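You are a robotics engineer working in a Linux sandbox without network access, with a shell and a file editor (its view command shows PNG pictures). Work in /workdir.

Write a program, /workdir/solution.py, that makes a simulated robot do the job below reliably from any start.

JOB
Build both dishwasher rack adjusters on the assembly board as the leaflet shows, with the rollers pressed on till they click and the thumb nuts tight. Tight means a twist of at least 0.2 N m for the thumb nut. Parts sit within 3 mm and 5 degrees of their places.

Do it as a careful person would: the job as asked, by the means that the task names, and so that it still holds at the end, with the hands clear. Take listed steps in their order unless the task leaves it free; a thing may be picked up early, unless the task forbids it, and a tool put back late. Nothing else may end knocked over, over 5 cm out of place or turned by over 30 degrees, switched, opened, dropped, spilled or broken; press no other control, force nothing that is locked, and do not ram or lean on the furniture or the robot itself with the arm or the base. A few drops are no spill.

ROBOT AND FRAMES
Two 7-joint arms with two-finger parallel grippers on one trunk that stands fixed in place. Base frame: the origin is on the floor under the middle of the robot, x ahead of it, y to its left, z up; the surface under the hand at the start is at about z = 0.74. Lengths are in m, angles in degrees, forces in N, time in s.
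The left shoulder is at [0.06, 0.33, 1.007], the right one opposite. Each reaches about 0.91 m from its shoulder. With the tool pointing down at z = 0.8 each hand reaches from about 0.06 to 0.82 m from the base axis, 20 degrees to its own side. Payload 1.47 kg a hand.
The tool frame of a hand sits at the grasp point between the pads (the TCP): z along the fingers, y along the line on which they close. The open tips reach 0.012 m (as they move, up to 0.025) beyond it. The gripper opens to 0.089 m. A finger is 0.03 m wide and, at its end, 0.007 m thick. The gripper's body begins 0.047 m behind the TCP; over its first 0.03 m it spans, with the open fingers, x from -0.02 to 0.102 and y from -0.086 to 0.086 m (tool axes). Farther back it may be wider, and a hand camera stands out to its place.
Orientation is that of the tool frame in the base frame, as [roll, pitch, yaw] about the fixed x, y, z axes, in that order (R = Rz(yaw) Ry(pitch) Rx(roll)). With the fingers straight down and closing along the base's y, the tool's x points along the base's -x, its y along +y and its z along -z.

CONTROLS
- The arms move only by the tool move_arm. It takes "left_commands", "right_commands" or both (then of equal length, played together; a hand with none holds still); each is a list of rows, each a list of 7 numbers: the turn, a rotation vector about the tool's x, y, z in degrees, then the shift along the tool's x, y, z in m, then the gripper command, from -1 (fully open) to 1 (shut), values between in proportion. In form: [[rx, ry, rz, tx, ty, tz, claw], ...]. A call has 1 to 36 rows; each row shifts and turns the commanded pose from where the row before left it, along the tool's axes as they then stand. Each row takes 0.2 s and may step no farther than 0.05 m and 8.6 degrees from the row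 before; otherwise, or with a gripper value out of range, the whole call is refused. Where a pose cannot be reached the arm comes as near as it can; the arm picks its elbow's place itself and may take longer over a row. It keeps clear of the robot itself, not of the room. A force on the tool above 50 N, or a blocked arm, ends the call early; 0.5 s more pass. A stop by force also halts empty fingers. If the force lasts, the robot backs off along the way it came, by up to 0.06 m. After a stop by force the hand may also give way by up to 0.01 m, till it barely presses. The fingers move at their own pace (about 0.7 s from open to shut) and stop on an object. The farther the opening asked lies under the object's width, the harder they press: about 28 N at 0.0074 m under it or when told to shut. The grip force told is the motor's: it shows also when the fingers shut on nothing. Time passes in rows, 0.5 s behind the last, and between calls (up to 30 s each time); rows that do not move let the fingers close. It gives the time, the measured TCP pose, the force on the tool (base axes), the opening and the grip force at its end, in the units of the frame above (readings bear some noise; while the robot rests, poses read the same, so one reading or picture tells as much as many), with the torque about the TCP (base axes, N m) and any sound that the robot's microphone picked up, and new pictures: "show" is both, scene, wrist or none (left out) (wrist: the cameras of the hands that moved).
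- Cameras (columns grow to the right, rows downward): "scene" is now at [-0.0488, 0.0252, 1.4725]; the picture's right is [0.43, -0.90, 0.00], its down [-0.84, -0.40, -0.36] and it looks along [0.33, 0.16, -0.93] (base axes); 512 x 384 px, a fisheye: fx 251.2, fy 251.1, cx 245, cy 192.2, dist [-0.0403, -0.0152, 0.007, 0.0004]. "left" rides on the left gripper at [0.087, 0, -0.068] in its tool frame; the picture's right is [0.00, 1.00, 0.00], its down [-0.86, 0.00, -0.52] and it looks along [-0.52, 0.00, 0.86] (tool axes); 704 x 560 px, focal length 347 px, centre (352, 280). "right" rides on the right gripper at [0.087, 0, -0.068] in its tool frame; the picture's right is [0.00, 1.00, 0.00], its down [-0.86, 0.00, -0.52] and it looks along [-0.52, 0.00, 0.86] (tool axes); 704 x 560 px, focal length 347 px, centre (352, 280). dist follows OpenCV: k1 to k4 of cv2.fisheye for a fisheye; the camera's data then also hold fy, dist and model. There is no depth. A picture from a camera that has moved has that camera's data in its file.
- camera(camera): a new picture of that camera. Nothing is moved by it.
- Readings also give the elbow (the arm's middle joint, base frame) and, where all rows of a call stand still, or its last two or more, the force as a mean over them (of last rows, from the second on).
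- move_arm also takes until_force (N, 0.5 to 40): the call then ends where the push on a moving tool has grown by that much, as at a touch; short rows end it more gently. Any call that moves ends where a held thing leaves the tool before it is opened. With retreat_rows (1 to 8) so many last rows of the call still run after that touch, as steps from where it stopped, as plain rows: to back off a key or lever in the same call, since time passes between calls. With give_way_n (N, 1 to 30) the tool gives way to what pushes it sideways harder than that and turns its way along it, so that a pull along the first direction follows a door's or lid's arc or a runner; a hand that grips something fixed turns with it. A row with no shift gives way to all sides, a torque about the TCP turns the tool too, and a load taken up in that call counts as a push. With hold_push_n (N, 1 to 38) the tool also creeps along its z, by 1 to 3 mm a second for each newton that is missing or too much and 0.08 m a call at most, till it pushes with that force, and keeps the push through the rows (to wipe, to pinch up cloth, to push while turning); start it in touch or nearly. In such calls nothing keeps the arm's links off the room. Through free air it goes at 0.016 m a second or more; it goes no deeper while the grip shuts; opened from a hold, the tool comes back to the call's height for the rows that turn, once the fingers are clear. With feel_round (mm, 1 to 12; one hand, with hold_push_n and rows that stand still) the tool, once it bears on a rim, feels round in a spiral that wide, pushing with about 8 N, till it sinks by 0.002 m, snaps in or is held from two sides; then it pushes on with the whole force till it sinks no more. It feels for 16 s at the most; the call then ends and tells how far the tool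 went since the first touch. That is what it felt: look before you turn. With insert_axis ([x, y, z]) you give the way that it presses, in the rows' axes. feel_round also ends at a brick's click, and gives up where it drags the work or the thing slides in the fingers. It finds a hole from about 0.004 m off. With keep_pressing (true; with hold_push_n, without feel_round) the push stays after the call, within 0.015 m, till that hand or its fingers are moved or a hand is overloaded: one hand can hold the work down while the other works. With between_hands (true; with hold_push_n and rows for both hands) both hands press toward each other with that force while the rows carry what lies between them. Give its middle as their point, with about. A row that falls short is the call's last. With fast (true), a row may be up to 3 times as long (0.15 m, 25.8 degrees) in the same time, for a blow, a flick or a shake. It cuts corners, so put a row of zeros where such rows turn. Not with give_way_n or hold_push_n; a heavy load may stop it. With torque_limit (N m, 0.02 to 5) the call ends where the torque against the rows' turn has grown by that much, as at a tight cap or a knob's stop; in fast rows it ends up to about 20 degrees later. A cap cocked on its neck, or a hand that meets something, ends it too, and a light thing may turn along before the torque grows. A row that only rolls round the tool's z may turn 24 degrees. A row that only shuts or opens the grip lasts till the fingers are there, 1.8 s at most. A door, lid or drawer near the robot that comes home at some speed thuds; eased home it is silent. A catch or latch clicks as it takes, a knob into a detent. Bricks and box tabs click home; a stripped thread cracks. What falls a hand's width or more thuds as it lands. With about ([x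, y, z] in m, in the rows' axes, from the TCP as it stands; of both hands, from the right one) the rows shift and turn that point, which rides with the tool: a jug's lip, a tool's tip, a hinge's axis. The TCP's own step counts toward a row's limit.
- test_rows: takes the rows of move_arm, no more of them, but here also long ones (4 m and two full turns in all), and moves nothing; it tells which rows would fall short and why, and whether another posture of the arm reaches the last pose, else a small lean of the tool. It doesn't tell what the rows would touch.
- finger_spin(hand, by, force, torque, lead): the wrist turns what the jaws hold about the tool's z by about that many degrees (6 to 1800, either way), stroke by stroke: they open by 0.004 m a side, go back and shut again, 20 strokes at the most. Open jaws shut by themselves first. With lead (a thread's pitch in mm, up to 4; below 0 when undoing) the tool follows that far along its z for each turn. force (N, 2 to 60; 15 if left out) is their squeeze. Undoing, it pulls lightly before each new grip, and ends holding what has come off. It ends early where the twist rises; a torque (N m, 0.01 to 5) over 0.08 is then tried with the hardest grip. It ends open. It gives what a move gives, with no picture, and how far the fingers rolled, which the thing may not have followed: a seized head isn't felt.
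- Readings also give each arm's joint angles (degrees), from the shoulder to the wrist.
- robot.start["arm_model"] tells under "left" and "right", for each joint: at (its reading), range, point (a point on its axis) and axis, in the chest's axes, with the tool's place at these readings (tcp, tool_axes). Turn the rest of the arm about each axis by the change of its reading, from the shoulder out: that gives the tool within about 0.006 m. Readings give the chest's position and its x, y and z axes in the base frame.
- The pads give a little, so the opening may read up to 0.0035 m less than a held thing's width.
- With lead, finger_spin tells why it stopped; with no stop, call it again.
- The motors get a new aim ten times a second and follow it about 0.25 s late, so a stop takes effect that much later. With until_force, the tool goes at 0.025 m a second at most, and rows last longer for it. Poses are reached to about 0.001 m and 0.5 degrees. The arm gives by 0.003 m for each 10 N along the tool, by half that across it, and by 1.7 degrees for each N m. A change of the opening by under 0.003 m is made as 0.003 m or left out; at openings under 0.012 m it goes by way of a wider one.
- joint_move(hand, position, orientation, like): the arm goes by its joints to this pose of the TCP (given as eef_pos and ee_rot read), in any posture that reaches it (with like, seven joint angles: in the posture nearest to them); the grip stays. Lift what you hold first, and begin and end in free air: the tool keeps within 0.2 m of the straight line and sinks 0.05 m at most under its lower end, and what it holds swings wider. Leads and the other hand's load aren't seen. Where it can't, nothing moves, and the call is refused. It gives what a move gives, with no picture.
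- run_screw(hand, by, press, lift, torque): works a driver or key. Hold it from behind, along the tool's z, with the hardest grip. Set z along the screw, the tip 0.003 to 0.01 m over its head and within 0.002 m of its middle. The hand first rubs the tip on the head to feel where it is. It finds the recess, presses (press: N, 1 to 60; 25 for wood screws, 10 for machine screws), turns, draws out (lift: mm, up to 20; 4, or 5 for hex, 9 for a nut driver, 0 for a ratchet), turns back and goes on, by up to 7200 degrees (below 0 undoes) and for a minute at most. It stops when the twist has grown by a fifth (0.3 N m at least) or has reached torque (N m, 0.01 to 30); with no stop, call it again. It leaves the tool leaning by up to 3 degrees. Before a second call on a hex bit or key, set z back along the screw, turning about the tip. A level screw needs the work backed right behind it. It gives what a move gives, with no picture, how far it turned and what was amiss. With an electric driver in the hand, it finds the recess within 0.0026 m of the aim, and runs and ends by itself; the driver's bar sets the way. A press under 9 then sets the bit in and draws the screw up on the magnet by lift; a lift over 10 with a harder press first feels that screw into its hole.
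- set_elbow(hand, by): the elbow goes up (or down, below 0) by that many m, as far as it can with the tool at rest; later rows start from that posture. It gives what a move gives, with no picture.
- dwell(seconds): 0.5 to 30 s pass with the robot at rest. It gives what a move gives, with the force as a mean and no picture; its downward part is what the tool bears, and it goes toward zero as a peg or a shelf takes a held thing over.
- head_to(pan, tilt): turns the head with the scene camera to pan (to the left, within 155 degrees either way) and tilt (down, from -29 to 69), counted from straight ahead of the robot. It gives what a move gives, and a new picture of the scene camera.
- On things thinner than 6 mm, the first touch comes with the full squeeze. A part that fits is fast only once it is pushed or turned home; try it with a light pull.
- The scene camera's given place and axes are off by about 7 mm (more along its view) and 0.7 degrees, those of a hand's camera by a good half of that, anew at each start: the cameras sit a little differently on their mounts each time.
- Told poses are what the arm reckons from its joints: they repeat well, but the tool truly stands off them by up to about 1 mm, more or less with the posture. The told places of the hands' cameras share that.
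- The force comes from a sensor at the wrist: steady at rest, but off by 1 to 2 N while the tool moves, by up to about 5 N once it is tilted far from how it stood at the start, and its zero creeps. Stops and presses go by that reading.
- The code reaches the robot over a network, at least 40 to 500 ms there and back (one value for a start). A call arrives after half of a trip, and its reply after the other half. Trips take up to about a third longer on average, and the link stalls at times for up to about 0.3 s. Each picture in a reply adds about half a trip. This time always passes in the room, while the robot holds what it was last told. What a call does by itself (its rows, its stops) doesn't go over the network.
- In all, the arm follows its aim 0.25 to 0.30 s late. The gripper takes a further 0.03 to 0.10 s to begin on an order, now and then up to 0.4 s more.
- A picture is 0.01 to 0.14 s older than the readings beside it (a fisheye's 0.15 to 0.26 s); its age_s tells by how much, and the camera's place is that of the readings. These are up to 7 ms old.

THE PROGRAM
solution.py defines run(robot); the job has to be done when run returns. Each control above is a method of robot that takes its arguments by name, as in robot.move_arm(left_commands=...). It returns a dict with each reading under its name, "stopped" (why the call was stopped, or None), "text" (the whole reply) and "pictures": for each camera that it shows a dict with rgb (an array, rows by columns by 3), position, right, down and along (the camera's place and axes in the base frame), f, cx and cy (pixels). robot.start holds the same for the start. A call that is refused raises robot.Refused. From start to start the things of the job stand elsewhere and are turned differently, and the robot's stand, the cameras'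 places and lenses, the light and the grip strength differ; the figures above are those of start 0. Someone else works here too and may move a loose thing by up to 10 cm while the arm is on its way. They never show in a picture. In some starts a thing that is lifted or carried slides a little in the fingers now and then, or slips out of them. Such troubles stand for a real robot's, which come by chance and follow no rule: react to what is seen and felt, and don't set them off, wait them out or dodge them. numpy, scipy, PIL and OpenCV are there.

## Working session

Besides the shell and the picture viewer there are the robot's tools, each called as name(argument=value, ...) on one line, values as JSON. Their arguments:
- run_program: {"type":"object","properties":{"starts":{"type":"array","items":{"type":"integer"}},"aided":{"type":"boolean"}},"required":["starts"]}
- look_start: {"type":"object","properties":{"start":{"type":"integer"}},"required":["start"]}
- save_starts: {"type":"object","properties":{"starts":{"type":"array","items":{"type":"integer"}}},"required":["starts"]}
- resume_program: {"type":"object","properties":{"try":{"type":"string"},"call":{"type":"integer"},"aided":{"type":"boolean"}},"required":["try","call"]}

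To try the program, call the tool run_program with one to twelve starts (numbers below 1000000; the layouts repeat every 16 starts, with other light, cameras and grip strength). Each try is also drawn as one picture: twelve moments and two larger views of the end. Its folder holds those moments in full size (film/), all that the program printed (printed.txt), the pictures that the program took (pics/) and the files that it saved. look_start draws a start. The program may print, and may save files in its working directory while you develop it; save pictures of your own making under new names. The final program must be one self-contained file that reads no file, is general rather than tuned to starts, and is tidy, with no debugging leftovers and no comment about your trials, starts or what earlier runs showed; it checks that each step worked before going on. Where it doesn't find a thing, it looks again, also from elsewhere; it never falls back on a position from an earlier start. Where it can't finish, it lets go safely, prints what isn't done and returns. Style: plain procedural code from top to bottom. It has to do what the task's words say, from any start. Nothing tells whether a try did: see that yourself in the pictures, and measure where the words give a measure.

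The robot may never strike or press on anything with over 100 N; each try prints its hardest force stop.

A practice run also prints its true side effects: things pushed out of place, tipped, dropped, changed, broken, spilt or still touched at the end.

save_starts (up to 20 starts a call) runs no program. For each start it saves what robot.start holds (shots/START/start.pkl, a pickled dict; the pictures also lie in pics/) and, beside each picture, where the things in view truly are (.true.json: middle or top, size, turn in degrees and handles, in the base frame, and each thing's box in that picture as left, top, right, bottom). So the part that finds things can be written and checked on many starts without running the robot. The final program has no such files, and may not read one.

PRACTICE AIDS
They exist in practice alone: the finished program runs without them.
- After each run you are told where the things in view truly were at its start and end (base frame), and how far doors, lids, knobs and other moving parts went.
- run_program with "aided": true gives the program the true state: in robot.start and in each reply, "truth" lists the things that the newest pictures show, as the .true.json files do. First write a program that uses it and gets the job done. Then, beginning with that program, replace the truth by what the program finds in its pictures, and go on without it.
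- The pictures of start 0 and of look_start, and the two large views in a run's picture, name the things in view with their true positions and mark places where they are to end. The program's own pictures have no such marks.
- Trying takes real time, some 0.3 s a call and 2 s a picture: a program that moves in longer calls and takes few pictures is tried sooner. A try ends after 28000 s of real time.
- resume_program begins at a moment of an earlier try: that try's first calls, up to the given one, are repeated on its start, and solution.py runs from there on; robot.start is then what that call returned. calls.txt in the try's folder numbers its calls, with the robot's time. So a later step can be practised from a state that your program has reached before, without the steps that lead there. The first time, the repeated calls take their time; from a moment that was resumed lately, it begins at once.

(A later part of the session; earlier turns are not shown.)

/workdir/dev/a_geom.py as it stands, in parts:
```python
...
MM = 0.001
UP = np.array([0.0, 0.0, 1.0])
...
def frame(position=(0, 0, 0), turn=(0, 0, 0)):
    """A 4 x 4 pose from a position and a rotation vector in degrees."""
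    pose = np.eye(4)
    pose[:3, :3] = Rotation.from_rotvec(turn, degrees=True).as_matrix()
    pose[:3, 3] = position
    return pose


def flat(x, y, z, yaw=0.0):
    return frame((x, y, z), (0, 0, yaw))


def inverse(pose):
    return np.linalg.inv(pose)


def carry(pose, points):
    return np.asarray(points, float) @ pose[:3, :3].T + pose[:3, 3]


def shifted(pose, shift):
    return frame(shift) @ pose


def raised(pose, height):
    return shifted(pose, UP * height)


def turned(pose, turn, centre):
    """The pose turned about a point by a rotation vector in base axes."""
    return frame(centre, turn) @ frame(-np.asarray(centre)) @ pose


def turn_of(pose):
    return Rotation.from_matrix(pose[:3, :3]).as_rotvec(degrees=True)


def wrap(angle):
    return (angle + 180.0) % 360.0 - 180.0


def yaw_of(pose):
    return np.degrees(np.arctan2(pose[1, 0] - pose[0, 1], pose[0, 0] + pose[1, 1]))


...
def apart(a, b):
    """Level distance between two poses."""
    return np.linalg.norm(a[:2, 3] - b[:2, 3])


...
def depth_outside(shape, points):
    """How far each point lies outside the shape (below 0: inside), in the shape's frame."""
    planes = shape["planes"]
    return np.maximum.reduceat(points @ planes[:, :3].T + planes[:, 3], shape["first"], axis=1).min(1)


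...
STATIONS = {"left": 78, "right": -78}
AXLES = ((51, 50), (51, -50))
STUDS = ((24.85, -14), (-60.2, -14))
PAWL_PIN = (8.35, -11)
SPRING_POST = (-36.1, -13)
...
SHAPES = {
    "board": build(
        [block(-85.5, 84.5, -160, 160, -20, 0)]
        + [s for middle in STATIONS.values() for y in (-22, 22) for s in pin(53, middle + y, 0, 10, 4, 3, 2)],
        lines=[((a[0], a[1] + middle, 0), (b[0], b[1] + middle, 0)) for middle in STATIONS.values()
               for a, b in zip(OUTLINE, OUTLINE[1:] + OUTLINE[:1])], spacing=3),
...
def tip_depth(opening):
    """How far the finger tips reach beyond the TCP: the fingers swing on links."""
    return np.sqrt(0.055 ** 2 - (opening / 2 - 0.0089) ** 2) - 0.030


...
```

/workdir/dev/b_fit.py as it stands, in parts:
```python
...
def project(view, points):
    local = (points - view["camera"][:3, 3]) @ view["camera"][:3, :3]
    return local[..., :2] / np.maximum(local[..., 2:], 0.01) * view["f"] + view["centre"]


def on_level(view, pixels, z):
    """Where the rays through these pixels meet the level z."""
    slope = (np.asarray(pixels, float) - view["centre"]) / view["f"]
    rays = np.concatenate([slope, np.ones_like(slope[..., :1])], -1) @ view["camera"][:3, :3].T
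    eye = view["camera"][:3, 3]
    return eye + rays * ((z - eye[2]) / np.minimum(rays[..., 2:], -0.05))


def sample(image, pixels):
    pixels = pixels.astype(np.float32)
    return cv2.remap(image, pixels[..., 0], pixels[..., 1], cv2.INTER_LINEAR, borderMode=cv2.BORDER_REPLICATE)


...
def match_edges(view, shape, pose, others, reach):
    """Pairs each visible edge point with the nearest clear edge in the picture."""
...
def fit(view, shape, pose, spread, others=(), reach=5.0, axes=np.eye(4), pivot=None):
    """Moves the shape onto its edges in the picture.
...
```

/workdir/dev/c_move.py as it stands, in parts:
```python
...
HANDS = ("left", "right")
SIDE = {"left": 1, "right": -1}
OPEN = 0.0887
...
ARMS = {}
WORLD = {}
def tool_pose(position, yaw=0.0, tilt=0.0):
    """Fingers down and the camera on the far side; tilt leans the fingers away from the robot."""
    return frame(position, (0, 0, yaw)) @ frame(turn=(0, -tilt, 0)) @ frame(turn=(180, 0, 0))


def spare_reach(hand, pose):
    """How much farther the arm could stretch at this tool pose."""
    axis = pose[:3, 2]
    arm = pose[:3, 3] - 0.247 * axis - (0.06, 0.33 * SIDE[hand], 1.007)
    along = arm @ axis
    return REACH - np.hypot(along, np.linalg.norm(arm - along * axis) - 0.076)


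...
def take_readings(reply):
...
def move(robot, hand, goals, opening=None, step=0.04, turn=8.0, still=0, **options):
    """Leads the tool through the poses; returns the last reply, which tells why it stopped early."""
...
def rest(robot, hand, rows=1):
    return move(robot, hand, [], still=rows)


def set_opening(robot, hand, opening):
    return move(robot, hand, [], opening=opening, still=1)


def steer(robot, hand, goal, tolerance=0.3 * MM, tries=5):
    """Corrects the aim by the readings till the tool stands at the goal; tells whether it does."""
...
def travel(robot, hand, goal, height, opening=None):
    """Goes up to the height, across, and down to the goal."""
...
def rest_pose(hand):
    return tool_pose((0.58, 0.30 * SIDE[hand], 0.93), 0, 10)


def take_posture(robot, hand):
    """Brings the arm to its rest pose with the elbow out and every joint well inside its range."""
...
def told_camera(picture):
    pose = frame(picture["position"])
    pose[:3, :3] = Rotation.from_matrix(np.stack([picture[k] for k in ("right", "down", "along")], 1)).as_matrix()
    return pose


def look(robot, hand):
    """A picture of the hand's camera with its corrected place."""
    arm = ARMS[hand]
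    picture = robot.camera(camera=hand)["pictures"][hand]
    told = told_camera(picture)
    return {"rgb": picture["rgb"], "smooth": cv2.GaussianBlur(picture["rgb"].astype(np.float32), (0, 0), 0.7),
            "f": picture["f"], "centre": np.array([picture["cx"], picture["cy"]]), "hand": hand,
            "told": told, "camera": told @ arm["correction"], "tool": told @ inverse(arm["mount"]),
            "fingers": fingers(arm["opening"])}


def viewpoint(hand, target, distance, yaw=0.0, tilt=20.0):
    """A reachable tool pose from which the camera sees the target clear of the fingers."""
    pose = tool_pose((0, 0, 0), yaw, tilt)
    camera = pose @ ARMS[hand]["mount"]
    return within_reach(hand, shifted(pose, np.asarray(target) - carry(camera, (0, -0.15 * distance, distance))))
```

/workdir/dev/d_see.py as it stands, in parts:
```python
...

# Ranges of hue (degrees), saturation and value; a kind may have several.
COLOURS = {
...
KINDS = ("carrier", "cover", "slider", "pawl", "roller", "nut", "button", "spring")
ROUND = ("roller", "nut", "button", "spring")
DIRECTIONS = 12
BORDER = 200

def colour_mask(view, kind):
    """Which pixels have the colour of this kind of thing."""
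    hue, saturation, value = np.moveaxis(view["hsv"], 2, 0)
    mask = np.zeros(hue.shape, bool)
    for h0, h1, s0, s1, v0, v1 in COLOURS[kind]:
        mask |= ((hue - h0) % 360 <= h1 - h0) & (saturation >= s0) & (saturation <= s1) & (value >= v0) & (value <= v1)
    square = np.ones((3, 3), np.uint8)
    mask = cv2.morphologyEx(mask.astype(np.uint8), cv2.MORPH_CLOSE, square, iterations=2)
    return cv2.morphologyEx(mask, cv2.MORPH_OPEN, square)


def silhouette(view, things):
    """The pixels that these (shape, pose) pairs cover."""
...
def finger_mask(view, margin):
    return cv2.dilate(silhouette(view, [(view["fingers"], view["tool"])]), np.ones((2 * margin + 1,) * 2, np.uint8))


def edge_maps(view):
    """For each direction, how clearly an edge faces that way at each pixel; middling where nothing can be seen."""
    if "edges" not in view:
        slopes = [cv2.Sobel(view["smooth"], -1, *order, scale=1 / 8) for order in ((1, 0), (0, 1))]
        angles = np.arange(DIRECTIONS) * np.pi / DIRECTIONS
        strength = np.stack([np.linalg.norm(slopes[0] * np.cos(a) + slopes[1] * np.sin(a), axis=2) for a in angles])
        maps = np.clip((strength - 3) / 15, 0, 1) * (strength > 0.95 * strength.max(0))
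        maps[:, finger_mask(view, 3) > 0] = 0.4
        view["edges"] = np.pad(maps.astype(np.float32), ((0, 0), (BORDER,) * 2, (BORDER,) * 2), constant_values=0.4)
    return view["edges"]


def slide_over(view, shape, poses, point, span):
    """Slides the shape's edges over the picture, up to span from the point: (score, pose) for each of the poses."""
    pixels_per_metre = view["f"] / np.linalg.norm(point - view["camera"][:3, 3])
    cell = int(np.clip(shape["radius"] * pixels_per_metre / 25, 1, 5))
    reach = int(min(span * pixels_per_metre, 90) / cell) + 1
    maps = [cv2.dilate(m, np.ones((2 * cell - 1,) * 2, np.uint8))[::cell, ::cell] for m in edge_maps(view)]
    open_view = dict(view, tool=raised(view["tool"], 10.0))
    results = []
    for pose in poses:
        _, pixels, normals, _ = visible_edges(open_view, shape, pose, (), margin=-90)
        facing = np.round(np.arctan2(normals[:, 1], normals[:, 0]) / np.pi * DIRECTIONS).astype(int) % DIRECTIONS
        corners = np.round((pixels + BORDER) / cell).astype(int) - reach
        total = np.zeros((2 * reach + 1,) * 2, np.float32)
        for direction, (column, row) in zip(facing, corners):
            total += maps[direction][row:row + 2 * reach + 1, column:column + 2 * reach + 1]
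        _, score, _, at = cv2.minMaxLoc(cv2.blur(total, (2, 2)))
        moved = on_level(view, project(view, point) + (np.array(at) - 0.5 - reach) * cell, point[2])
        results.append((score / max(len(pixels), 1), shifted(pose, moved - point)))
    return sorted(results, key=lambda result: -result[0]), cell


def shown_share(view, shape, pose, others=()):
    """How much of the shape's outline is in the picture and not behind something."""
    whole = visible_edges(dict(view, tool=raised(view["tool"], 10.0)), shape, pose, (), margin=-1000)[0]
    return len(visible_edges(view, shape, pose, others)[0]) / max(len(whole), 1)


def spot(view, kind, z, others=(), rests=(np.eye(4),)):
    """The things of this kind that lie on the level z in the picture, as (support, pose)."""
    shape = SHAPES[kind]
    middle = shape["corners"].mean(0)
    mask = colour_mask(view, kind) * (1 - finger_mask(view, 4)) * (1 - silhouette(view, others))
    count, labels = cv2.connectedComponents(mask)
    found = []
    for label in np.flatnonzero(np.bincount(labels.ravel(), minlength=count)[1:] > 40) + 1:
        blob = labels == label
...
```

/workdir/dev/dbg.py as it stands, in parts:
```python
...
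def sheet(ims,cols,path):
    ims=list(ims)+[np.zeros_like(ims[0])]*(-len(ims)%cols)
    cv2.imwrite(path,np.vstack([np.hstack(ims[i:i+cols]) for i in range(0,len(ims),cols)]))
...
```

```bash
cd /workdir/dev; python - <<'E'
s=open('d_see.py').read()
a=s.index('# Ranges of hue'); b=s.index('KINDS =')
s=s[:a]+'''# Ranges of hue (degrees), saturation and value; each further range widens the search.
COLOURS = {
    "board": [(28, 60, 0.15, 0.68, 0.55, 1)],
    "tray": [(75, 198, 0.15, 1, 0, 1)],
    "carrier": [(0, 360, 0, 0.15, 0.2, 1), (195, 420, 0, 0.28, 0.15, 1)],
    "cover": [(203, 240, 0.3, 1, 0.2, 1)],
    "slider": [(44, 68, 0.62, 1, 0.3, 1), (52, 68, 0.4, 1, 0.8, 1)],
    "pawl": [(340, 371, 0.45, 1, 0.2, 1)],
    "roller": [(0, 360, 0, 0.12, 0.75, 1), (0, 360, 0, 0.2, 0.55, 1)],
    "nut": [(12, 42, 0.72, 1, 0.4, 1), (14, 36, 0.55, 1, 0.9, 1), (14, 44, 0.33, 1, 0.85, 1)],
    "button": [(0, 360, 0, 1, 0, 0.14), (0, 360, 0, 0.3, 0, 0.33)],
    "spring": [(0, 360, 0, 0.12, 0.15, 1), (0, 360, 0, 0.24, 0.15, 1)],
}
'''+s[b:]
s=s.replace('''def colour_mask(view, kind):
    """Which pixels have the colour of this kind of thing."""''','''def colour_mask(view, ranges):
    """Which pixels have a colour within these ranges."""''').replace('in COLOURS[kind]:\n        mask |=','in ranges:\n        mask |=')
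s=s.replace('''    maps = [cv2.dilate(m, np.ones((2 * cell - 1,) * 2, np.uint8))[::cell, ::cell] for m in edge_maps(view)]
''','''    maps = edge_maps(view, cell)
''')
a=s.index('def edge_maps'); b=s.index('def slide_over')
s=s[:a]+'''def edge_maps(view, cell):
    """For each direction, how clearly an edge faces that way in each cell; middling where nothing can be seen."""
    known = view.setdefault("edges", {})
    if not known:
        gx, gy = (cv2.Sobel(view["smooth"], -1, *order, scale=1 / 8) for order in ((1, 0), (0, 1)))
        xx, xy, yy = (np.einsum("ijk,ijk->ij", *pair) for pair in ((gx, gx), (gx, gy), (gy, gy)))
        angles = np.arange(DIRECTIONS, dtype=np.float32) * np.float32(np.pi / DIRECTIONS)
        strength = np.stack([np.sqrt(np.abs(c * c * xx + 2 * c * s * xy + s * s * yy))
                             for c, s in zip(np.cos(angles), np.sin(angles))])
        maps = np.clip((strength - 3) / 15, 0, 1) * (strength > 0.95 * strength.max(0))
        maps[:, finger_mask(view, 3) > 0] = 0.4
        known[1] = np.pad(maps, ((0, 0), (BORDER, BORDER), (BORDER, BORDER)), constant_values=0.4)
    if cell not in known:
        known[cell] = [cv2.dilate(m, np.ones((2 * cell - 1,) * 2, np.uint8))[::cell, ::cell].copy() for m in known[1]]
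    return known[cell]


'''+s[b:]
a=s.index('def spot')
s=s[:a]+'''def blobs(view, kind, others):
    """Patches of the kind's colour, those of the surest colour first."""
    free = (1 - finger_mask(view, 4)) * (1 - silhouette(view, others))
    for count in range(len(COLOURS[kind])):
        labels = cv2.connectedComponents(colour_mask(view, COLOURS[kind][:count + 1]) * free)[1]
        for label in np.flatnonzero(np.bincount(labels.ravel())[1:] > 40) + 1:
            yield labels == label


def spot(view, kind, level, others=(), rests=(np.eye(4),)):
    """The things of this kind in the picture; level gives the height of the ground at a point, or None."""
    shape = SHAPES[kind]
    middle = shape["corners"].mean(0)
    found = []
    for blob in blobs(view, kind, others):
        for _ in range(2):
            blob &= silhouette(view, [(shape, pose) for pose in found]) == 0
            if blob.sum() < 40:
                break
            pixel = np.argwhere(blob).mean(0)[::-1]
            z = level(on_level(view, pixel, WORLD["desk"] + 0.015))
            if z is None:
                break
            point = on_level(view, pixel, z + middle[2])
            poses = [flat(0, 0, z, yaw) @ rest for rest in rests
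                     for yaw in ((0,) if kind in ROUND and abs(rest[2, 2]) > 0.99 else range(0, 360, 6))]
            poses = [shifted(pose, (point - carry(pose, middle)) * (1, 1, 0)) for pose in poses]
            area = max(silhouette(view, [(shape, poses[0])]).sum(), 1)
            if not 0.12 < blob.sum() / area < 3:
                break
            guesses, cell = slide_over(view, shape, poses, point, min(1.2 * shape["radius"], 0.03))
            spread = (4, 4, 0.3, 0.05, 0.05, 0.01 if len(poses) == 1 else 4)
            fits = [fit(view, shape, pose, spread, others, reach=2 + 1.5 * cell)
                    for score, pose in guesses[:3] if score > max(0.42, 0.8 * guesses[0][0])]
            pose, support = max(fits, key=lambda result: result[1], default=(poses[0], 0.0))
            if (support < 0.6 or shown_share(view, shape, pose, others) < 0.6
                    or np.sum(blob * silhouette(view, [(shape, pose)])) < 0.12 * area
                    or any(apart(pose, other) < shape["radius"] for other in found)):
                break
            found.append(pose)
    return found
'''
open('d_see.py','w').write(s)
E
cat > e_setup.py <<'E'


# ---------------------------------------------------------------- the board, the trays and the loose parts

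BOARD_THICKNESS = 0.020
TRAY_FLOOR = 0.004
SAFE = 0.87


def find_slab(views, kind, z, y_range):
    """The best place for the board or a tray on a map of the desk, and how well it fits (0 to 1)."""
    cell, half = 0.003, SHAPES[kind]["corners"].max(0)[:2]
    xs, ys = np.arange(0.3, 1.1, cell), np.arange(-0.9, 0.9, cell)
    grid = np.stack([*np.meshgrid(xs, ys, indexing="ij"), np.full((len(xs), len(ys)), z)], -1)
    votes = np.zeros(grid.shape[:2], np.float32)
    for view in views:
        seen = 1.0 - finger_mask(view, 12)
        seen[[0, -1]] = seen[:, [0, -1]] = 0
        votes += sample(((colour_mask(view, COLOURS[kind]) * 2.0 - 1) * seen).astype(np.float32), project(view, grid))
    votes = np.clip(votes, -1, 1)
    span = np.arange(-0.24, 0.2401, cell)
    across = np.stack(np.meshgrid(span, span, indexing="ij"), -1)
    best = (-1.0, None)
    for yaw in range(-30, 31, 2):
        outside = (np.abs(across @ flat(0, 0, 0, yaw)[:2, :2]) - half).max(-1)
        pattern = np.select([outside < -0.02, outside < 0, outside < 0.015], [0.3, 1.0, -1.0]).astype(np.float32)
        score = cv2.filter2D(votes, -1, pattern / np.abs(pattern).sum(), borderType=cv2.BORDER_CONSTANT)
        score[:, (ys < y_range[0]) | (ys > y_range[1])] = -1
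        row, column = np.unravel_index(score.argmax(), score.shape)
        if score[row, column] > best[0]:
            best = (score[row, column], flat(xs[row], ys[column], z, yaw))
    return best[1], best[0]


def look_at(robot, hand, target, distance, yaw=0.0, tilt=20.0):
    travel(robot, hand, viewpoint(hand, target, distance, yaw, tilt), SAFE, OPEN)
    return look(robot, hand)


def find_board(robot):
    """Looks from more and more places till the board stands out."""
    views = []
    for y in (0.17, 0.0, 0.4):
        for hand in HANDS:
            views.append(look_at(robot, hand, (0.68, y * SIDE[hand], WORLD["desk"]), 0.34))
            travel(robot, hand, rest_pose(hand), SAFE)
        board, score = find_slab(views, "board", WORLD["desk"] + BOARD_THICKNESS, (-0.5, 0.5))
        trace("board", board[:3, 3], yaw_of(board), score)
        if score > 0.55:
            return board
    raise RuntimeError("the assembly board is not to be seen")


def calibrate(robot, hand, board):
    """Finds how the hand's camera truly sits, and the board as this arm reckons it, from the printed outlines."""
    arm, shape = ARMS[hand], SHAPES["board"]
    target = carry(board, (-0.01, 0.07 * SIDE[hand], 0))
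    for distance in (0.19, 0.23, 0.17):
        matches = []
        for yaw, tilt in ((75, 5), (0, 38), (0, 0), (-75, 5), (-20, 22)):
            view = look_at(robot, hand, target, distance, yaw * SIDE[hand], tilt)
            guesses = [shifted(board, depth * view["camera"][:3, 2]) for depth in (-0.012, 0, 0.012)]
            guesses = [fit(view, shape, guess, (6, 6, 6, 0.4, 0.4, 2), reach=16)[0] for guess in guesses]
            pose, support = max((fit(view, shape, guess, (3, 3, 3, 0.5, 0.5, 1)) for guess in guesses),
                                key=lambda result: result[1])
            trace("calibration view", hand, support, pose[:3, 3], turn_of(pose), arm["joints"])
            if support > 0.55:
                matches.append((view, *match_edges(view, shape, pose, (), 1.5)))
        if len(matches) < 4:
            continue

        def unpack(values):
            return frame(values[:3] * MM, values[3:6]), board @ flat(*values[6:9] * MM, values[9])

        def misfit(values):
            correction, pose = unpack(values)
            errors = [values[:6] / ([10] * 3 + [1] * 3), values[10:]]
            for (view, points, found, normals, weight), slop in zip(matches, values[10:].reshape(-1, 6)):
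                camera = view["told"] @ frame(slop[:3] * 0.15 * MM, slop[3:] * 0.03) @ correction
                error = ((project(dict(view, camera=camera), carry(pose, points)) - found) * normals).sum(1)
                errors.append(np.arcsinh(error * weight * 2) / 2)
            return np.concatenate(errors)

        result = least_squares(misfit, np.zeros(10 + 6 * len(matches)), x_scale="jac")
        trace("calibration", hand, result.x[:10], np.abs(result.x[10:]).max(), np.median(np.abs(result.fun)))
        if np.median(np.abs(result.fun)) < 0.55:
            arm["correction"], arm["board"] = unpack(result.x)
            WORLD["desk"] = arm["board"][2, 3] - BOARD_THICKNESS
            return
    raise RuntimeError("the %s camera can't make out the board's outlines" % hand)


def find_tray(robot, hand):
    """Finds the tray on this hand's side of the board."""
    arm, views = ARMS[hand], []
    y = arm["board"][1, 3]
    for x, aside in ((0.0, 0.31), (-0.1, 0.25), (0.0, 0.45)):
        views.append(look_at(robot, hand, carry(arm["board"], (x, aside * SIDE[hand], 0)), 0.29, tilt=20))
        tray, score = find_slab(views, "tray", WORLD["desk"] + TRAY_FLOOR, sorted((y, y + SIDE[hand])))
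        tray, support = fit(views[-1], SHAPES["tray"], tray, (4, 4, 0.1, 0.02, 0.02, 2), reach=8)
        trace("tray", hand, tray[:3, 3], yaw_of(tray), score, support)
        if score > 0.4 and support > 0.5:
            arm["tray"] = tray
            return
    raise RuntimeError("the %s tray is not to be seen" % hand)


def over(kind, pose, point, margin=0.0):
    """Whether the point lies over the board or tray at this pose."""
    return np.all(np.abs(carry(inverse(pose), point)[:2]) < SHAPES[kind]["corners"].max(0)[:2] + margin)


def tray_level(hand):
    tray = ARMS[hand]["tray"]
    return lambda point: tray[2, 3] if over("tray", tray, point, 0.015) else None


def shapes_of(parts):
    return [(SHAPES[kind], pose) for kind, pose in parts]


def note_parts(view, parts, level, kinds=KINDS):
    """The list of loose parts, brought up to date by what the picture shows."""
    kept = []
    for kind, pose in parts:
        others = shapes_of(part for part in parts if part[1] is not pose)
        if shown_share(view, SHAPES[kind], pose, others) > 0.75:
            spread = (2, 2, 0.1, 0.05, 0.05, 0.01 if kind in ROUND else 2)
            seen, support = fit(view, SHAPES[kind], pose, spread, others)
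            if support < 0.55:
                continue
            pose = shifted(seen, UP * (pose[2, 3] - seen[2, 3]))
        kept.append((kind, pose))
    for kind in kinds:
        for pose in spot(view, kind, level, shapes_of(kept)):
            if all(depth_outside(shape, carry(inverse(place), carry(pose, [UP * 0.002])))[0] > 0.002
                   for shape, place in shapes_of(kept)):
                kept.append((kind, shifted(pose, UP * (level(pose[:3, 3]) or pose[2, 3]) - UP * pose[2, 3])))
    return kept


def survey(robot, hand):
    """Looks the tray over, from further sides while a part that is still needed is missing."""
    arm = ARMS[hand]
    arm["loose"] = []
    for number, (x, y, yaw) in enumerate(((0.07, 0, 0), (-0.10, 0, 0), (-0.01, 0, 0), (0.09, 0.06, 50),
                                          (-0.09, 0.06, 50), (-0.09, -0.06, -50), (0.09, -0.06, -50))):
        view = look_at(robot, hand, carry(arm["tray"], (x, y, 0)), 0.22, yaw, 22 if x > 0 else 10)
        arm["loose"] = note_parts(view, arm["loose"], tray_level(hand), [k for k in KINDS if k in arm["needed"]])
        kinds = [kind for kind, _ in arm["loose"]]
        if number > 0 and all(kinds.count(kind) >= arm["needed"].count(kind) for kind in KINDS):
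            break
    trace("survey", hand, number, [(k, *np.round(p[:2, 3], 4).tolist(), round(yaw_of(p))) for k, p in arm["loose"]])
E
cat > f_grasp.py <<'E'


# ---------------------------------------------------------------- taking a part

# Where the pads hold each kind (mm): the point between them, the width there, the heights at which the fingers may
# end, the height over its seat at which the part is let go, and the height at which it meets its pin or channel.
GRIPS = {
    "carrier": {"at": (8, 0), "width": 56, "lows": (0.7,), "drop": 0, "entry": 10},
    "roller": {"at": (0, 0), "width": 30.2, "lows": (1, 9), "drop": 0, "entry": 12.4},
    "slider": {"at": (0, -2.3), "width": 18.4, "lows": (7.2,), "drop": 0, "entry": 6},
    "pawl": {"at": (0, 0), "width": 14, "lows": (8.5,), "drop": 6.5, "entry": 14},
    "spring": {"at": (0, 0), "width": 11.6, "lows": (2, 6), "drop": 0, "entry": 17.5},
    "button": {"at": (0, 0), "width": 15.2, "lows": (5, 9), "drop": 0, "entry": 6.5},
    "cover": {"at": (-2, 15), "width": 11.6, "lows": (4.5,), "drop": 0, "entry": 16.7},
    "nut": {"at": (0, 0), "width": 25.8, "lows": (14.5,), "drop": 0, "entry": 13.7},
}


def standing(hand):
    """The board and all that has been built on it, as (kind, pose)."""
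    parts = [("board", ARMS[hand]["board"])]
    for arm in ARMS.values():
        parts += [(kind, arm["station"] @ seat) for kind, seat in arm["built"]]
    return parts


def columns(parts, near):
    """The solids of these parts that lie near a point, each drawn down to the desk, as one shape."""
    planes = [np.array([[0, 0, 1, 1 - WORLD["desk"]]])]
    for shape, pose in shapes_of(parts):
        for solid in shape["solids"]:
            corners = carry(pose, solid["corners"])
            gap = np.maximum(corners.min(0) - near, near - corners.max(0))[:2]
            if gap.max() < 0.06 and corners[:, 2].max() > near[2] + 0.2 * MM:
                hull = ConvexHull(np.vstack([corners, corners * (1, 1, 0)]))
                planes.append(np.unique(hull.equations.round(6), axis=0))
    return {"planes": np.vstack(planes), "first": np.cumsum([0] + [len(p) for p in planes[:-1]])}


def finger_points(opening):
    x, back, out, side = (grid.ravel() for grid in np.meshgrid(
        np.linspace(-15.5, 15.5, 11), (0, 3, 7, 12, 19, 28, 37, 48), (0, 0.5, 1), (-1, 1)))
    thickness = np.interp(back, (0, 36, 37, 48), (7.5, 12.2, 20, 28))
    points = np.stack([x * MM, side * (opening / 2 + out * thickness * MM), tip_depth(opening) - back * MM], 1)
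    return points[(back == 0) | (out == 1) | (np.abs(x) > 15)]


def clearance(shape, tool, opening):
    return depth_outside(shape, carry(tool, finger_points(opening))).min()


def pinch_pose(point, width, yaw, tilt):
    """The tool pose at which the pads close on the vertical through this point, their lowest corner at its height."""
    lead = np.clip(0.0025 / np.tan(np.radians(abs(tilt)) + 1e-6), 0.005, 0.0155)
    pose = tool_pose((0, 0, 0), yaw, tilt)
    corner = carry(pose, (-0.0155 * np.sign(tilt + 0.1), 0, tip_depth(width)))
    return shifted(pose, point - corner - carry(flat(0, 0, 0, yaw), (lead * np.sign(tilt + 0.1), 0, 0)))


def rate_stance(hand, kind, part, around, low, tilt, yaw, gaps):
    """The cost of the fingers standing at this part, the tool's pose, and the best opening that frees the part."""
    grip = GRIPS[kind]
    width = grip["width"] * MM
    tool = pinch_pose(carry(part, np.array([*grip["at"], low]) * MM), width, yaw, tilt)
    spare = min(spare_reach(hand, raised(tool, height)) for height in (0, 0.04))
    if spare < 0.004 or abs(yaw) > 135:
        return np.inf, tool, width
    shut = clearance(around, tool, width)
    room, opening = max((min(shut, clearance(around, tool, width + 2 * gap), gap + 0.0015), width + 2 * gap)
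                        for gap in np.array(gaps) * MM)
    cost = (yaw / 100) ** 2 + max(0, 3.5 - room / MM) ** 2 / 4 + max(0, 1 - spare / 0.02) + 5 * (room < 0)
    return cost, tool, opening


def plan_grasp(hand, kind, part, seat):
    """The best way to hold this part so that the arm reaches it and its seat and the fingers have room at both."""
    arm, grip = ARMS[hand], GRIPS[kind]
    things = standing(hand) + [("tray", arm["tray"])] + [other for other in arm["loose"] if other[1] is not part]
    release = raised(seat, grip["drop"] * MM)
    ends = [(part, columns(things, part[:3, 3]), (2, 3.5, 5)), (release, columns(things, seat[:3, 3]), (2, 3))]
    best = {"cost": np.inf}
    for low, tilt in itertools.product(grip["lows"], (10, 15, 5, 20, 0, 25, 30, 35)):
        cost = abs(tilt - (0 if kind == "nut" else 10)) / 12 + grip["lows"].index(low)
        if cost >= best["cost"]:
            continue
        yaws = [range(-90, 91, 10) if kind in ROUND else [yaw_of(pose)] for pose, _, _ in ends]
        pick, place = (min((rate_stance(hand, kind, pose, around, low, tilt, yaw, gaps) for yaw in choices),
                           key=lambda rated: rated[0]) for (pose, around, gaps), choices in zip(ends, yaws))
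        if cost + pick[0] + place[0] < best["cost"]:
            best = {"cost": cost + pick[0] + place[0], "pick": pick[1], "open": pick[2], "place": place[1],
                    "free": place[2], "part": part, "low": low, "tilt": tilt}
    trace("plan", kind, best["cost"], best.get("low"), best.get("tilt"), *([yaw_of_tool(best["pick"]), yaw_of_tool(best["place"]), best["open"], best["free"]] if "pick" in best else []))
    return best


def yaw_of_tool(tool):
    return np.degrees(np.arctan2(tool[0, 1], -tool[1, 1]))


def lower(robot, hand, goal, force=3.0, step=0.0012):
    """Goes down to the goal unless something is in the way; returns the height that is left."""
    reply = move(robot, hand, [goal], step=step, until_force=force)
    trace("lower", reply["stopped"], (ARMS[hand]["pose"][:3, 3] - goal[:3, 3]) / MM, ARMS[hand]["force"], sounds(reply))
    return ARMS[hand]["pose"][2, 3] - goal[2, 3]


def holds(hand, kind):
    return -0.004 < ARMS[hand]["opening"] - GRIPS[kind]["width"] * MM < 0.002


def fetch(robot, hand, kind, seat):
    """Picks up a part of this kind for this seat; returns the plan with the part's pose in the hand, or None."""
    arm = ARMS[hand]
    for _ in range(6):
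        if not any(other == kind for other, _ in arm["loose"]):
            survey(robot, hand)
        plans = [plan_grasp(hand, kind, pose, seat) for other, pose in arm["loose"] if other == kind]
        plan = min(plans, key=lambda plan: plan["cost"], default={"cost": np.inf})
        if plan["cost"] == np.inf:
            return None
        hover = raised(plan["pick"], 0.035)
        travel(robot, hand, hover, SAFE, min(OPEN, plan["open"] + 0.03))
        before = len(arm["loose"])
        arm["loose"] = note_parts(look(robot, hand), arm["loose"], tray_level(hand), ())
        if len(arm["loose"]) < before:
            survey(robot, hand)
            continue
        part = min((pose for other, pose in arm["loose"] if other == kind), key=lambda pose: apart(pose, plan["part"]))
        trace("seen", kind, (part[:3, 3] - plan["part"][:3, 3]) / MM, yaw_of(part) - yaw_of(plan["part"]))
        pick = part @ inverse(plan["part"]) @ plan["pick"]
        above = raised(pick, SHAPES[kind]["height"] - plan["low"] * MM + 0.003 if kind != "carrier" else 0.02)
        move(robot, hand, [above], opening=plan["open"], still=2)
        steer(robot, hand, above, 0.5 * MM)
        if lower(robot, hand, shifted(arm["aim"], pick[:3, 3] - above[:3, 3]), step=0.0015) > 0.0015:
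            move(robot, hand, [hover])
            survey(robot, hand)
            continue
        steer(robot, hand, pick, 0.4 * MM, 2)
        set_opening(robot, hand, 0.0)
        trace("shut", kind, arm["opening"], arm["grip"], arm["force"], (arm["pose"][:3, 3] - pick[:3, 3]) / MM, arm["joints"])
        if holds(hand, kind):
            view = look(robot, hand)
            guess = shifted(part, view["tool"][:3, 1] * ((pick[:3, 3] - part[:3, 3]) @ view["tool"][:3, 1]) * 0)
            seen, support = fit(view, SHAPES[kind], guess, (1, 1, 0.1, 0.1, 0.1, 0.01 if kind in ROUND else 1.5))
            trace("gripped", support, (seen[:3, 3] - part[:3, 3]) / MM, turn_of(seen @ inverse(part)))
            plan["grip"] = inverse(view["tool"]) @ (seen if support > 0.5 else part)
            arm["loose"] = [other for other in arm["loose"] if other[1] is not part]
            move(robot, hand, [raised(arm["aim"], 0.015)], step=0.005)
            return plan
        set_opening(robot, hand, plan["open"])
        move(robot, hand, [hover])
        survey(robot, hand)
    return None
E
cat > g_place.py <<'E'


# ---------------------------------------------------------------- putting a part in its place

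def seat_at(x, y, z):
    return flat(x * MM, y * MM, z * MM)


SEATS = {"carrier": [seat_at(0, 0, 0)], "roller": [seat_at(*at, 5) for at in AXLES], "slider": [seat_at(-12, 15, 4)],
         "spring": [seat_at(*SPRING_POST, 4)], "pawl": [seat_at(*PAWL_PIN, 4)], "button": [seat_at(*SPRING_POST, 15)],
         "cover": [seat_at(-16.05, 0, 19)], "nut": [seat_at(*at, 22) for at in STUDS]}


def find_station(view, hand, extra=()):
    """Fits the carrier on the board, or else the board, to the picture; returns the station's pose and the support."""
    arm = ARMS[hand]
    others = shapes_of((kind, arm["station"] @ seat) for kind, seat in arm["built"] if kind != "carrier") + list(extra)
    if arm["built"]:
        return fit(view, SHAPES["carrier"], arm["station"], (0.7, 0.7, 0.3, 0.05, 0.05, 0.5), others, reach=4)
    others += shapes_of(standing(hand)[1:])
    board, support = fit(view, SHAPES["board"], arm["board"], (0.7, 0.7, 0.3, 0.05, 0.05, 0.2), others, reach=4)
    return board @ seat_at(0, STATIONS[hand], 0), support


def line_up(robot, hand, kind, plan, seat, height):
    """Holds the part this high over its seat, as the pictures show them both; returns the tool's pose."""
    arm, shape = ARMS[hand], SHAPES[kind]
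    for _ in range(1):
        view = look(robot, hand)
        guess = view["tool"] @ plan["grip"]
        held, support = fit(view, shape, guess, (0.5, 0.3, 0.5, 0.3, 1, 0.01 if kind in ROUND else 0.3), axes=view["tool"])
        station, backing = find_station(view, hand, [(shape, held)])
        trace("held", kind, support, (inverse(view["tool"]) @ held - plan["grip"])[:3, 3] / MM, turn_of(held), "station", backing,
              (station[:3, 3] - arm["station"][:3, 3]) / MM, turn_of(station))
        if support < 0.5:
            held = guess
        goal = raised((station if backing > 0.5 else arm["station"]) @ seat, height)
        turn = 0.0 if kind in ROUND else wrap(yaw_of(goal) - yaw_of(held))
        tool = shifted(turned(view["tool"], UP * turn, held[:3, 3]), goal[:3, 3] - held[:3, 3])
        trace("line up", (tool[:3, 3] - arm["pose"][:3, 3]) / MM, turn, steer(robot, hand, tool), (tool[:3, 3] - arm["pose"][:3, 3]) / MM, arm["joints"])
    return tool


def install(robot, hand, kind, seat):
    arm, grip = ARMS[hand], GRIPS[kind]
    plan = fetch(robot, hand, kind, arm["station"] @ seat)
    if plan is None:
        raise RuntimeError("no %s for the %s adjuster is to be had" % (kind, hand))
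    height = (grip["entry"] + 3) * MM
    travel(robot, hand, raised(plan["place"], height - grip["drop"] * MM), SAFE)
    trace("arrived", arm["opening"], arm["force"])
    tool = line_up(robot, hand, kind, plan, seat, height)
    depth = height - grip["drop"] * MM
    lower(robot, hand, raised(arm["aim"], -depth - (0.001 if grip["drop"] == 0 else 0)))
    rest(robot, hand, 2)
    trace("down", kind, (arm["pose"][:3, 3] - raised(tool, -depth)[:3, 3]) / MM, arm["force"], arm["moment"])
    checkpoint(robot, "down %s %s" % (hand, kind))
    if kind == "nut":
        raise RuntimeError("stop")
    if kind == "roller":
        for _ in range(10):
            reply = move(robot, hand, [raised(arm["aim"], -0.001)], still=2)
            trace("press", (arm["pose"][:3, 3] - raised(tool, -depth)[:3, 3]) / MM, arm["force"], sounds(reply))
            if arm["force"][2] > 30:
                break
        move(robot, hand, [raised(arm["aim"], 0.0003 * max(arm["force"][2] - 2, 0))], still=1)
    look(robot, hand)
    set_opening(robot, hand, plan["free"])
    move(robot, hand, [raised(arm["aim"], 0.035)], step=0.01)
    set_opening(robot, hand, 0.06)
    view = look(robot, hand)
    others = shapes_of(standing(hand)[1:])
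    seen, support = fit(view, SHAPES[kind], arm["station"] @ seat, (1, 1, 2, 1, 1, 0.01 if kind in ROUND else 2), others[1:] if kind != "carrier" else [])
    trace("placed", kind, support, (inverse(arm["station"] @ seat) @ seen)[:3, 3] / MM, turn_of(seen))
    if kind == "carrier":
        arm["station"] = flat(*seen[:2, 3], arm["station"][2, 3], yaw_of(seen))
    arm["built"].append((kind, seat))
    arm["needed"].remove(kind)
E
cat > h_run.py <<'E'


# ---------------------------------------------------------------- the job

def set_up(robot):
    WORLD["desk"] = 0.74
    for hand in HANDS:
        ARMS[hand] = {"claw": -1.0, "correction": np.eye(4), "built": [], "loose": [],
                      "needed": [kind for kind, seats in SEATS.items() for _ in seats]}
    take_readings(robot.start)
    for hand, arm in ARMS.items():
        arm["aim"] = arm["pose"]
        take_posture(robot, hand)
        rest(robot, hand, 4)
        arm["mount"] = inverse(arm["pose"]) @ told_camera(robot.camera(camera=hand)["pictures"][hand])
        trace("mount", arm["mount"][:3, 3], turn_of(arm["mount"]))
    board = find_board(robot)
    for hand, arm in ARMS.items():
        calibrate(robot, hand, board)
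        arm["station"] = arm["board"] @ seat_at(0, STATIONS[hand], 0)
        find_tray(robot, hand)
        survey(robot, hand)
        travel(robot, hand, rest_pose(hand), SAFE)


def steps():
    """The leaflet's steps in their order, as (hand, kind, seat)."""
    order = [(hand, kind) for kind in ("carrier", "roller") for hand in HANDS]
    order += [("left", kind) for kind in ("slider", "spring", "pawl", "button", "cover", "nut")]
    order += [("right", kind) for kind in ("slider", "pawl", "spring", "button", "cover", "nut")]
    return [(hand, kind, seat) for hand, kind in order for seat in SEATS[kind]]


def run(robot):
    set_up(robot)
    work(robot)


def work(robot):
    for hand, kind, seat in steps():
        if any(kind == other and np.allclose(seat, place) for other, place in ARMS[hand]["built"]):
            continue
        checkpoint(robot, "begin %s %s" % (hand, kind))
        for other in HANDS:
            if other != hand and apart(ARMS[other]["aim"], rest_pose(other)) > 0.01:
                travel(robot, other, rest_pose(other), SAFE)
        install(robot, hand, kind, seat)
E
cat > trace.py <<'E'


import pickle as _pk, base64 as _b64, traceback as _tb, sys as _sys
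np.set_printoptions(precision=4, suppress=True, linewidth=250)
_look, _run = look, run
_N = {'pic': 0, 'time': 0.0, 'call': 0}
_LOG = open('trace.txt', 'w')
def _fmt(x):
    if isinstance(x, (float, np.floating)): return '%.4g' % x
    if isinstance(x, np.ndarray): return '[' + ' '.join(('%.4f' if np.abs(x).max() < 1.0 and np.abs(x).max() > 0.5 and abs(x[-1]) > 0.7 else '%.2f') % v for v in x.ravel()) + ']'
    return str(x)
def trace(*a):
    print('%.0fs c%d p%d' % (_N['time'], _N['call'], _N['pic']), *[_fmt(x) for x in a], file=_LOG, flush=True)
def sounds(reply):
    return [l for l in reply['text'].split('\n') if 'sound' in l.lower() or 'click' in l.lower() or 'thud' in l.lower()]
def checkpoint(robot, name):
    trace('=== ' + name)
    loc = {k: v for k, v in _sys._getframe(1).f_locals.items() if k not in ('robot', 'arm', 'view', 'reply')}
    _pk.dump((ARMS, WORLD, _N, loc), open('c%04d.pkl' % _N['call'], 'wb'))
def look(robot, hand, *a, **k):
    v = _look(robot, hand, *a, **k)
    _N['pic'] += 1
    d = {k: v[k] for k in ('f', 'centre', 'hand', 'told', 'camera', 'tool')}
    d['opening'] = ARMS[hand]['opening']; d['time'] = _N['time']
    d['jpg'] = cv2.imencode('.jpg', v['rgb'][:, :, ::-1], [cv2.IMWRITE_JPEG_QUALITY, 95, cv2.IMWRITE_JPEG_SAMPLING_FACTOR, cv2.IMWRITE_JPEG_SAMPLING_FACTOR_444])[1]
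    d['ARMS'] = ARMS; d['WORLD'] = WORLD
    _pk.dump(d, open('v%03d.pkl' % _N['pic'], 'wb'))
    return v
class _Proxy:
    def __init__(self, robot):
        self._r = robot; self.start = robot.start; self.Refused = robot.Refused; self._t = open('replies.txt', 'w')
    def __getattr__(self, name):
        def call(**k):
            _N['call'] += 1
            r = getattr(self._r, name)(**k)
            _N['time'] = r.get('time_s', _N['time'])
            print('## c%d' % _N['call'], name, {a: (len(b) if 'commands' in a else b) for a, b in k.items()}, '\n' + r['text'], file=self._t, flush=True)
            if name != 'camera' and (sounds(r) or (r.get('stopped') and 'until_force' not in k)): trace('!!', name, r.get('stopped'), sounds(r))
            return r
        return call
def run(robot):
    robot = _Proxy(robot)
    try:
        if _STATE:
            a, w, n, loc = _pk.loads(_b64.b64decode(_STATE))
            ARMS.update(a); WORLD.update(w); _N.update(n)
            resumed(robot, loc)
        else:
            _run(robot)
    except Exception:
        trace(_tb.format_exc()); print(_tb.format_exc()[-600:])
def resumed(robot, loc):
    work(robot)
_STATE = None
E
cat > mk.sh <<'E'
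#!/bin/bash
# mk.sh [state.pkl [extra.py]]
cd /workdir/dev
cat a_geom.py b_fit.py c_move.py d_see.py e_setup.py f_grasp.py g_place.py h_run.py trace.py > ../solution.py
if [ -n "$1" ] && [ "$1" != "-" ]; then echo "_STATE = '$(base64 -w0 /workdir/runs/$1)'" >> ../solution.py; fi
if [ -n "$2" ]; then cat $2 >> ../solution.py; fi
python -m py_compile ../solution.py && rm -rf ../__pycache__
E
chmod +x mk.sh
python - <<'E'
s=open('c_move.py').read()
s=s.replace('''    return {"rgb": picture["rgb"], "smooth": cv2.GaussianBlur(picture["rgb"].astype(np.float32), (0, 0), 0.7),
''','''    smooth = cv2.GaussianBlur(picture["rgb"].astype(np.float32), (0, 0), 0.7)
    return {"rgb": picture["rgb"], "smooth": smooth, "hsv": cv2.cvtColor(smooth / 255, cv2.COLOR_RGB2HSV),
''')
s=s.replace("opening=opening, still=1)\n\n\ndef rest_pose","opening=opening, still=3)\n\n\ndef rest_pose")
open('c_move.py','w').write(s)
E
./mk.sh
cat > /tmp/a.py <<'E'
for f in ('a_geom','b_fit','c_move','d_see','e_setup','f_grasp','g_place','dbg'): exec(open(f+'.py').read())
import time
def trace(*a): print(*[round(float(x),4) if isinstance(x,float) else x for x in a])
for s in (1,7,14):
  for hand,ii in (('left',(10,11)),('right',(17,18))):
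    vs=[lv(f'005_start{s}',i) for i in ii]
    ARMS.update(lv(f'005_start{s}',18)['ARMS']); arm=ARMS[hand]; WORLD['desk']=arm['board'][2,3]-0.02
    for h,a in ARMS.items(): a['built']=[('carrier',np.eye(4))]; a['station']=a['board']@seat_at(0,STATIONS[h],0)
    y=arm['board'][1,3]
    t=time.time()
    tray,score=find_slab(vs,'tray',WORLD['desk']+.004,sorted((y,y+SIDE[hand])))
    tray2,sup=fit(vs[0],SHAPES['tray'],tray,(4,4,.1,.02,.02,2),reach=8)
    print(s,hand,tray[:3,3].round(4),tray2[:3,3].round(4),round(yaw_of(tray2),2),score,sup)
    arm['tray']=tray2; arm['loose']=[]
    for v in vs: arm['loose']=note_parts(v,arm['loose'],tray_level(hand))
    print([k for k,_ in arm['loose']],time.time()-t)
    if hand=='left' and s!=7 or hand=='right' and s==7:
      t=time.time(); arm['built']=[]
      for k,seats in SEATS.items():
        for seat in seats:
            for kk,p in arm['loose']:
                if kk==k: plan_grasp(hand,k,p,arm['station']@seat)
            arm['built'].append((k,seat))
        arm['loose']=[x for x in arm['loose'] if x[0]!=k]
      print(time.time()-t)
E
python /tmp/a.py
```

```text
1 left [0.705  0.219  0.7444] [0.7054 0.2206 0.7444] -0.33 0.50497675 0.4796511627906977
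['carrier', 'cover', 'slider', 'pawl', 'roller', 'roller', 'nut', 'spring', 'nut', 'button'] 6.9376466274261475
plan carrier 0.8333 0.7 20 -0.2065 -0.2192 0.066 0.062
plan roller 1.2729 1 20 -0.0 -30.0 0.0402 0.0362
plan roller 1.2729 1 20 -0.0 -30.0 0.0402 0.0362
plan roller 2.2433 1 35 -0.0 -40.0 0.0402 0.0362
plan roller 2.2433 1 35 -0.0 -40.0 0.0402 0.0362
plan slider 1.6654 7.2 10 -0.1546 -0.2192 0.0284 0.0244
plan spring 1.9689 2 20 -0.0 -90.0 0.0216 0.0156
plan pawl 2.5771 8.5 20 -0.9245 -0.2192 0.024 0.02
plan button 0.0 5 10 -0.0 -0.0 0.0252 0.0192
plan cover 0.0934 4.5 10 -0.2008 -0.2192 0.0216 0.0176
plan nut 2.0933 14.5 25 -0.0 -10.0 0.0358 0.0318
plan nut 2.0933 14.5 25 -0.0 -10.0 0.0358 0.0318
plan nut 0.4267 14.5 5 -0.0 -10.0 0.0358 0.0318
plan nut 0.4267 14.5 5 -0.0 -10.0 0.0358 0.0318
3.1038026809692383
1 right [ 0.702  -0.402   0.7443] [ 0.7038 -0.4027  0.7443] 0.17 0.46301794 0.5026315789473684
['carrier', 'cover', 'slider', 'pawl', 'roller', 'roller', 'nut', 'nut', 'spring', 'button'] 6.693371534347534
7 left [0.678  0.393  0.7438] [0.678  0.3934 0.7438] -0.06 0.46953768 0.3914209115281501
['carrier', 'cover', 'slider', 'pawl', 'roller', 'roller', 'nut', 'nut', 'spring', 'button'] 3.4842612743377686
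7 right [ 0.675  -0.225   0.7448] [ 0.6747 -0.2267  0.7448] 4.0 0.48710948 0.3005464480874317
['carrier', 'cover', 'slider', 'pawl', 'roller', 'roller', 'nut', 'spring', 'nut', 'button'] 3.9309139251708984
plan carrier 0.0003 0.7 10 1.6874 0.0493 0.066 0.062
plan roller 1.41 1 25 -0.0 40.0 0.0372 0.0362
plan roller 1.41 1 25 -0.0 40.0 0.0342 0.0362
plan roller 0.5961 1 15 -0.0 40.0 0.0372 0.0362
plan roller 0.5961 1 15 -0.0 40.0 0.0342 0.0362
plan slider 1.3224 7.2 10 1.7682 0.0493 0.0284 0.0244
plan spring 1.8879 2 10 -0.0 80.0 0.0156 0.0156
plan pawl 5.6057 8.5 25 -47.2549 0.0493 0.024 0.02
plan button 0.0 5 10 -0.0 -0.0 0.0252 0.0192
plan cover 0.0003 4.5 10 1.8267 0.0493 0.0216 0.0176
plan nut 1.0492 14.5 10 -0.0 20.0 0.0358 0.0318
plan nut 1.0492 14.5 10 -0.0 20.0 0.0358 0.0318
plan nut 0.04 14.5 0 0.0 20.0 0.0358 0.0318
plan nut 0.04 14.5 0 0.0 20.0 0.0358 0.0318
2.5015933513641357
14 left [0.669  0.255  0.7431] [0.6686 0.2551 0.7431] -0.3 0.45537603 0.5648414985590778
['carrier', 'cover', 'slider', 'pawl', 'roller', 'nut', 'spring', 'roller', 'nut', 'button'] 3.061084032058716
plan carrier 0.0 0.7 10 -0.1261 -0.1869 0.066 0.062
plan roller 0.5152 1 10 -0.0 -50.0 0.0402 0.0342
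plan roller 2.1602 9 10 40.0 -20.0 0.0402 0.0362
plan roller 1.2251 1 20 -0.0 -40.0 0.0402 0.0362
plan roller 3.3857 9 20 20.0 -20.0 0.0402 0.0362
plan slider 1.3223 7.2 10 -0.0494 -0.1869 0.0284 0.0244
plan spring 1.8129 2 15 -0.0 -90.0 0.0216 0.0156
plan pawl 1.5506 8.5 10 -0.2262 -0.1869 0.024 0.02
plan button 0.0 5 10 -0.0 -0.0 0.0252 0.0192
plan cover 0.0 4.5 10 -0.1597 -0.1869 0.0216 0.0176
plan nut 1.1235 14.5 10 -0.0 -30.0 0.0358 0.0318
plan nut 1.1235 14.5 10 -0.0 -30.0 0.0358 0.0318
plan nut 0.04 14.5 0 0.0 20.0 0.0358 0.0318
plan nut 0.04 14.5 0 0.0 20.0 0.0358 0.0318
2.5312373638153076
14 right [ 0.669 -0.369  0.745] [ 0.6699 -0.3673  0.7451] -0.03 0.49385932 0.5462686567164179
['carrier', 'cover', 'slider', 'pawl', 'roller', 'roller', 'nut', 'button', 'nut', 'spring'] 8.195412874221802
```

```bash
cd /workdir/dev; cat > /tmp/a.py <<'E'
for f in ('a_geom','b_fit','c_move','d_see','e_setup','f_grasp','g_place','dbg'): exec(open(f+'.py').read())
def ortho(v,pose,z,x0,x1,y0,y1,k):
    xs=np.arange(x1,x0,-1/k)*MM; ys=np.arange(y1,y0,-1/k)*MM
    g=np.stack([*np.meshgrid(xs,ys,indexing='ij'),np.full((len(xs),len(ys)),z*MM)],-1)
    im=sample(v['rgb'][:,:,::-1].copy(),project(v,carry(pose,g))).copy()
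    for x in range(int(x0),int(x1)):
        if x%10==0: cv2.line(im,(0,int((x1-x)*k)),(12,int((x1-x)*k)),(255,255,255),1); cv2.putText(im,str(x),(14,int((x1-x)*k)+4),0,.4,(255,255,255))
    for y in range(int(y0),int(y1)):
        if y%10==0: cv2.line(im,(int((y1-y)*k),0),(int((y1-y)*k),12),(255,255,255),1); cv2.putText(im,str(y),(int((y1-y)*k)-12,24),0,.4,(255,255,255))
    return im
P=flat(.6686,.2551,.7431,-.3)
ims=[]
for i in (10,11):
    v=lv('005_start14',i)
    if i==10: ims+=[ortho(v,P,8,120,170,80,130,8),ortho(v,P,8,120,170,-130,-80,8),ortho(v,P,8,20,70,-130,-80,8)]
    else: ims+=[ortho(v,P,8,-170,-120,-20,30,8),ortho(v,P,8,-120,-70,80,130,8),ortho(v,P,8,-120,-70,-130,-80,8)]
sheet(ims,3,'/tmp/s.png')
E
python /tmp/a.py
```

```text
(no output)
```

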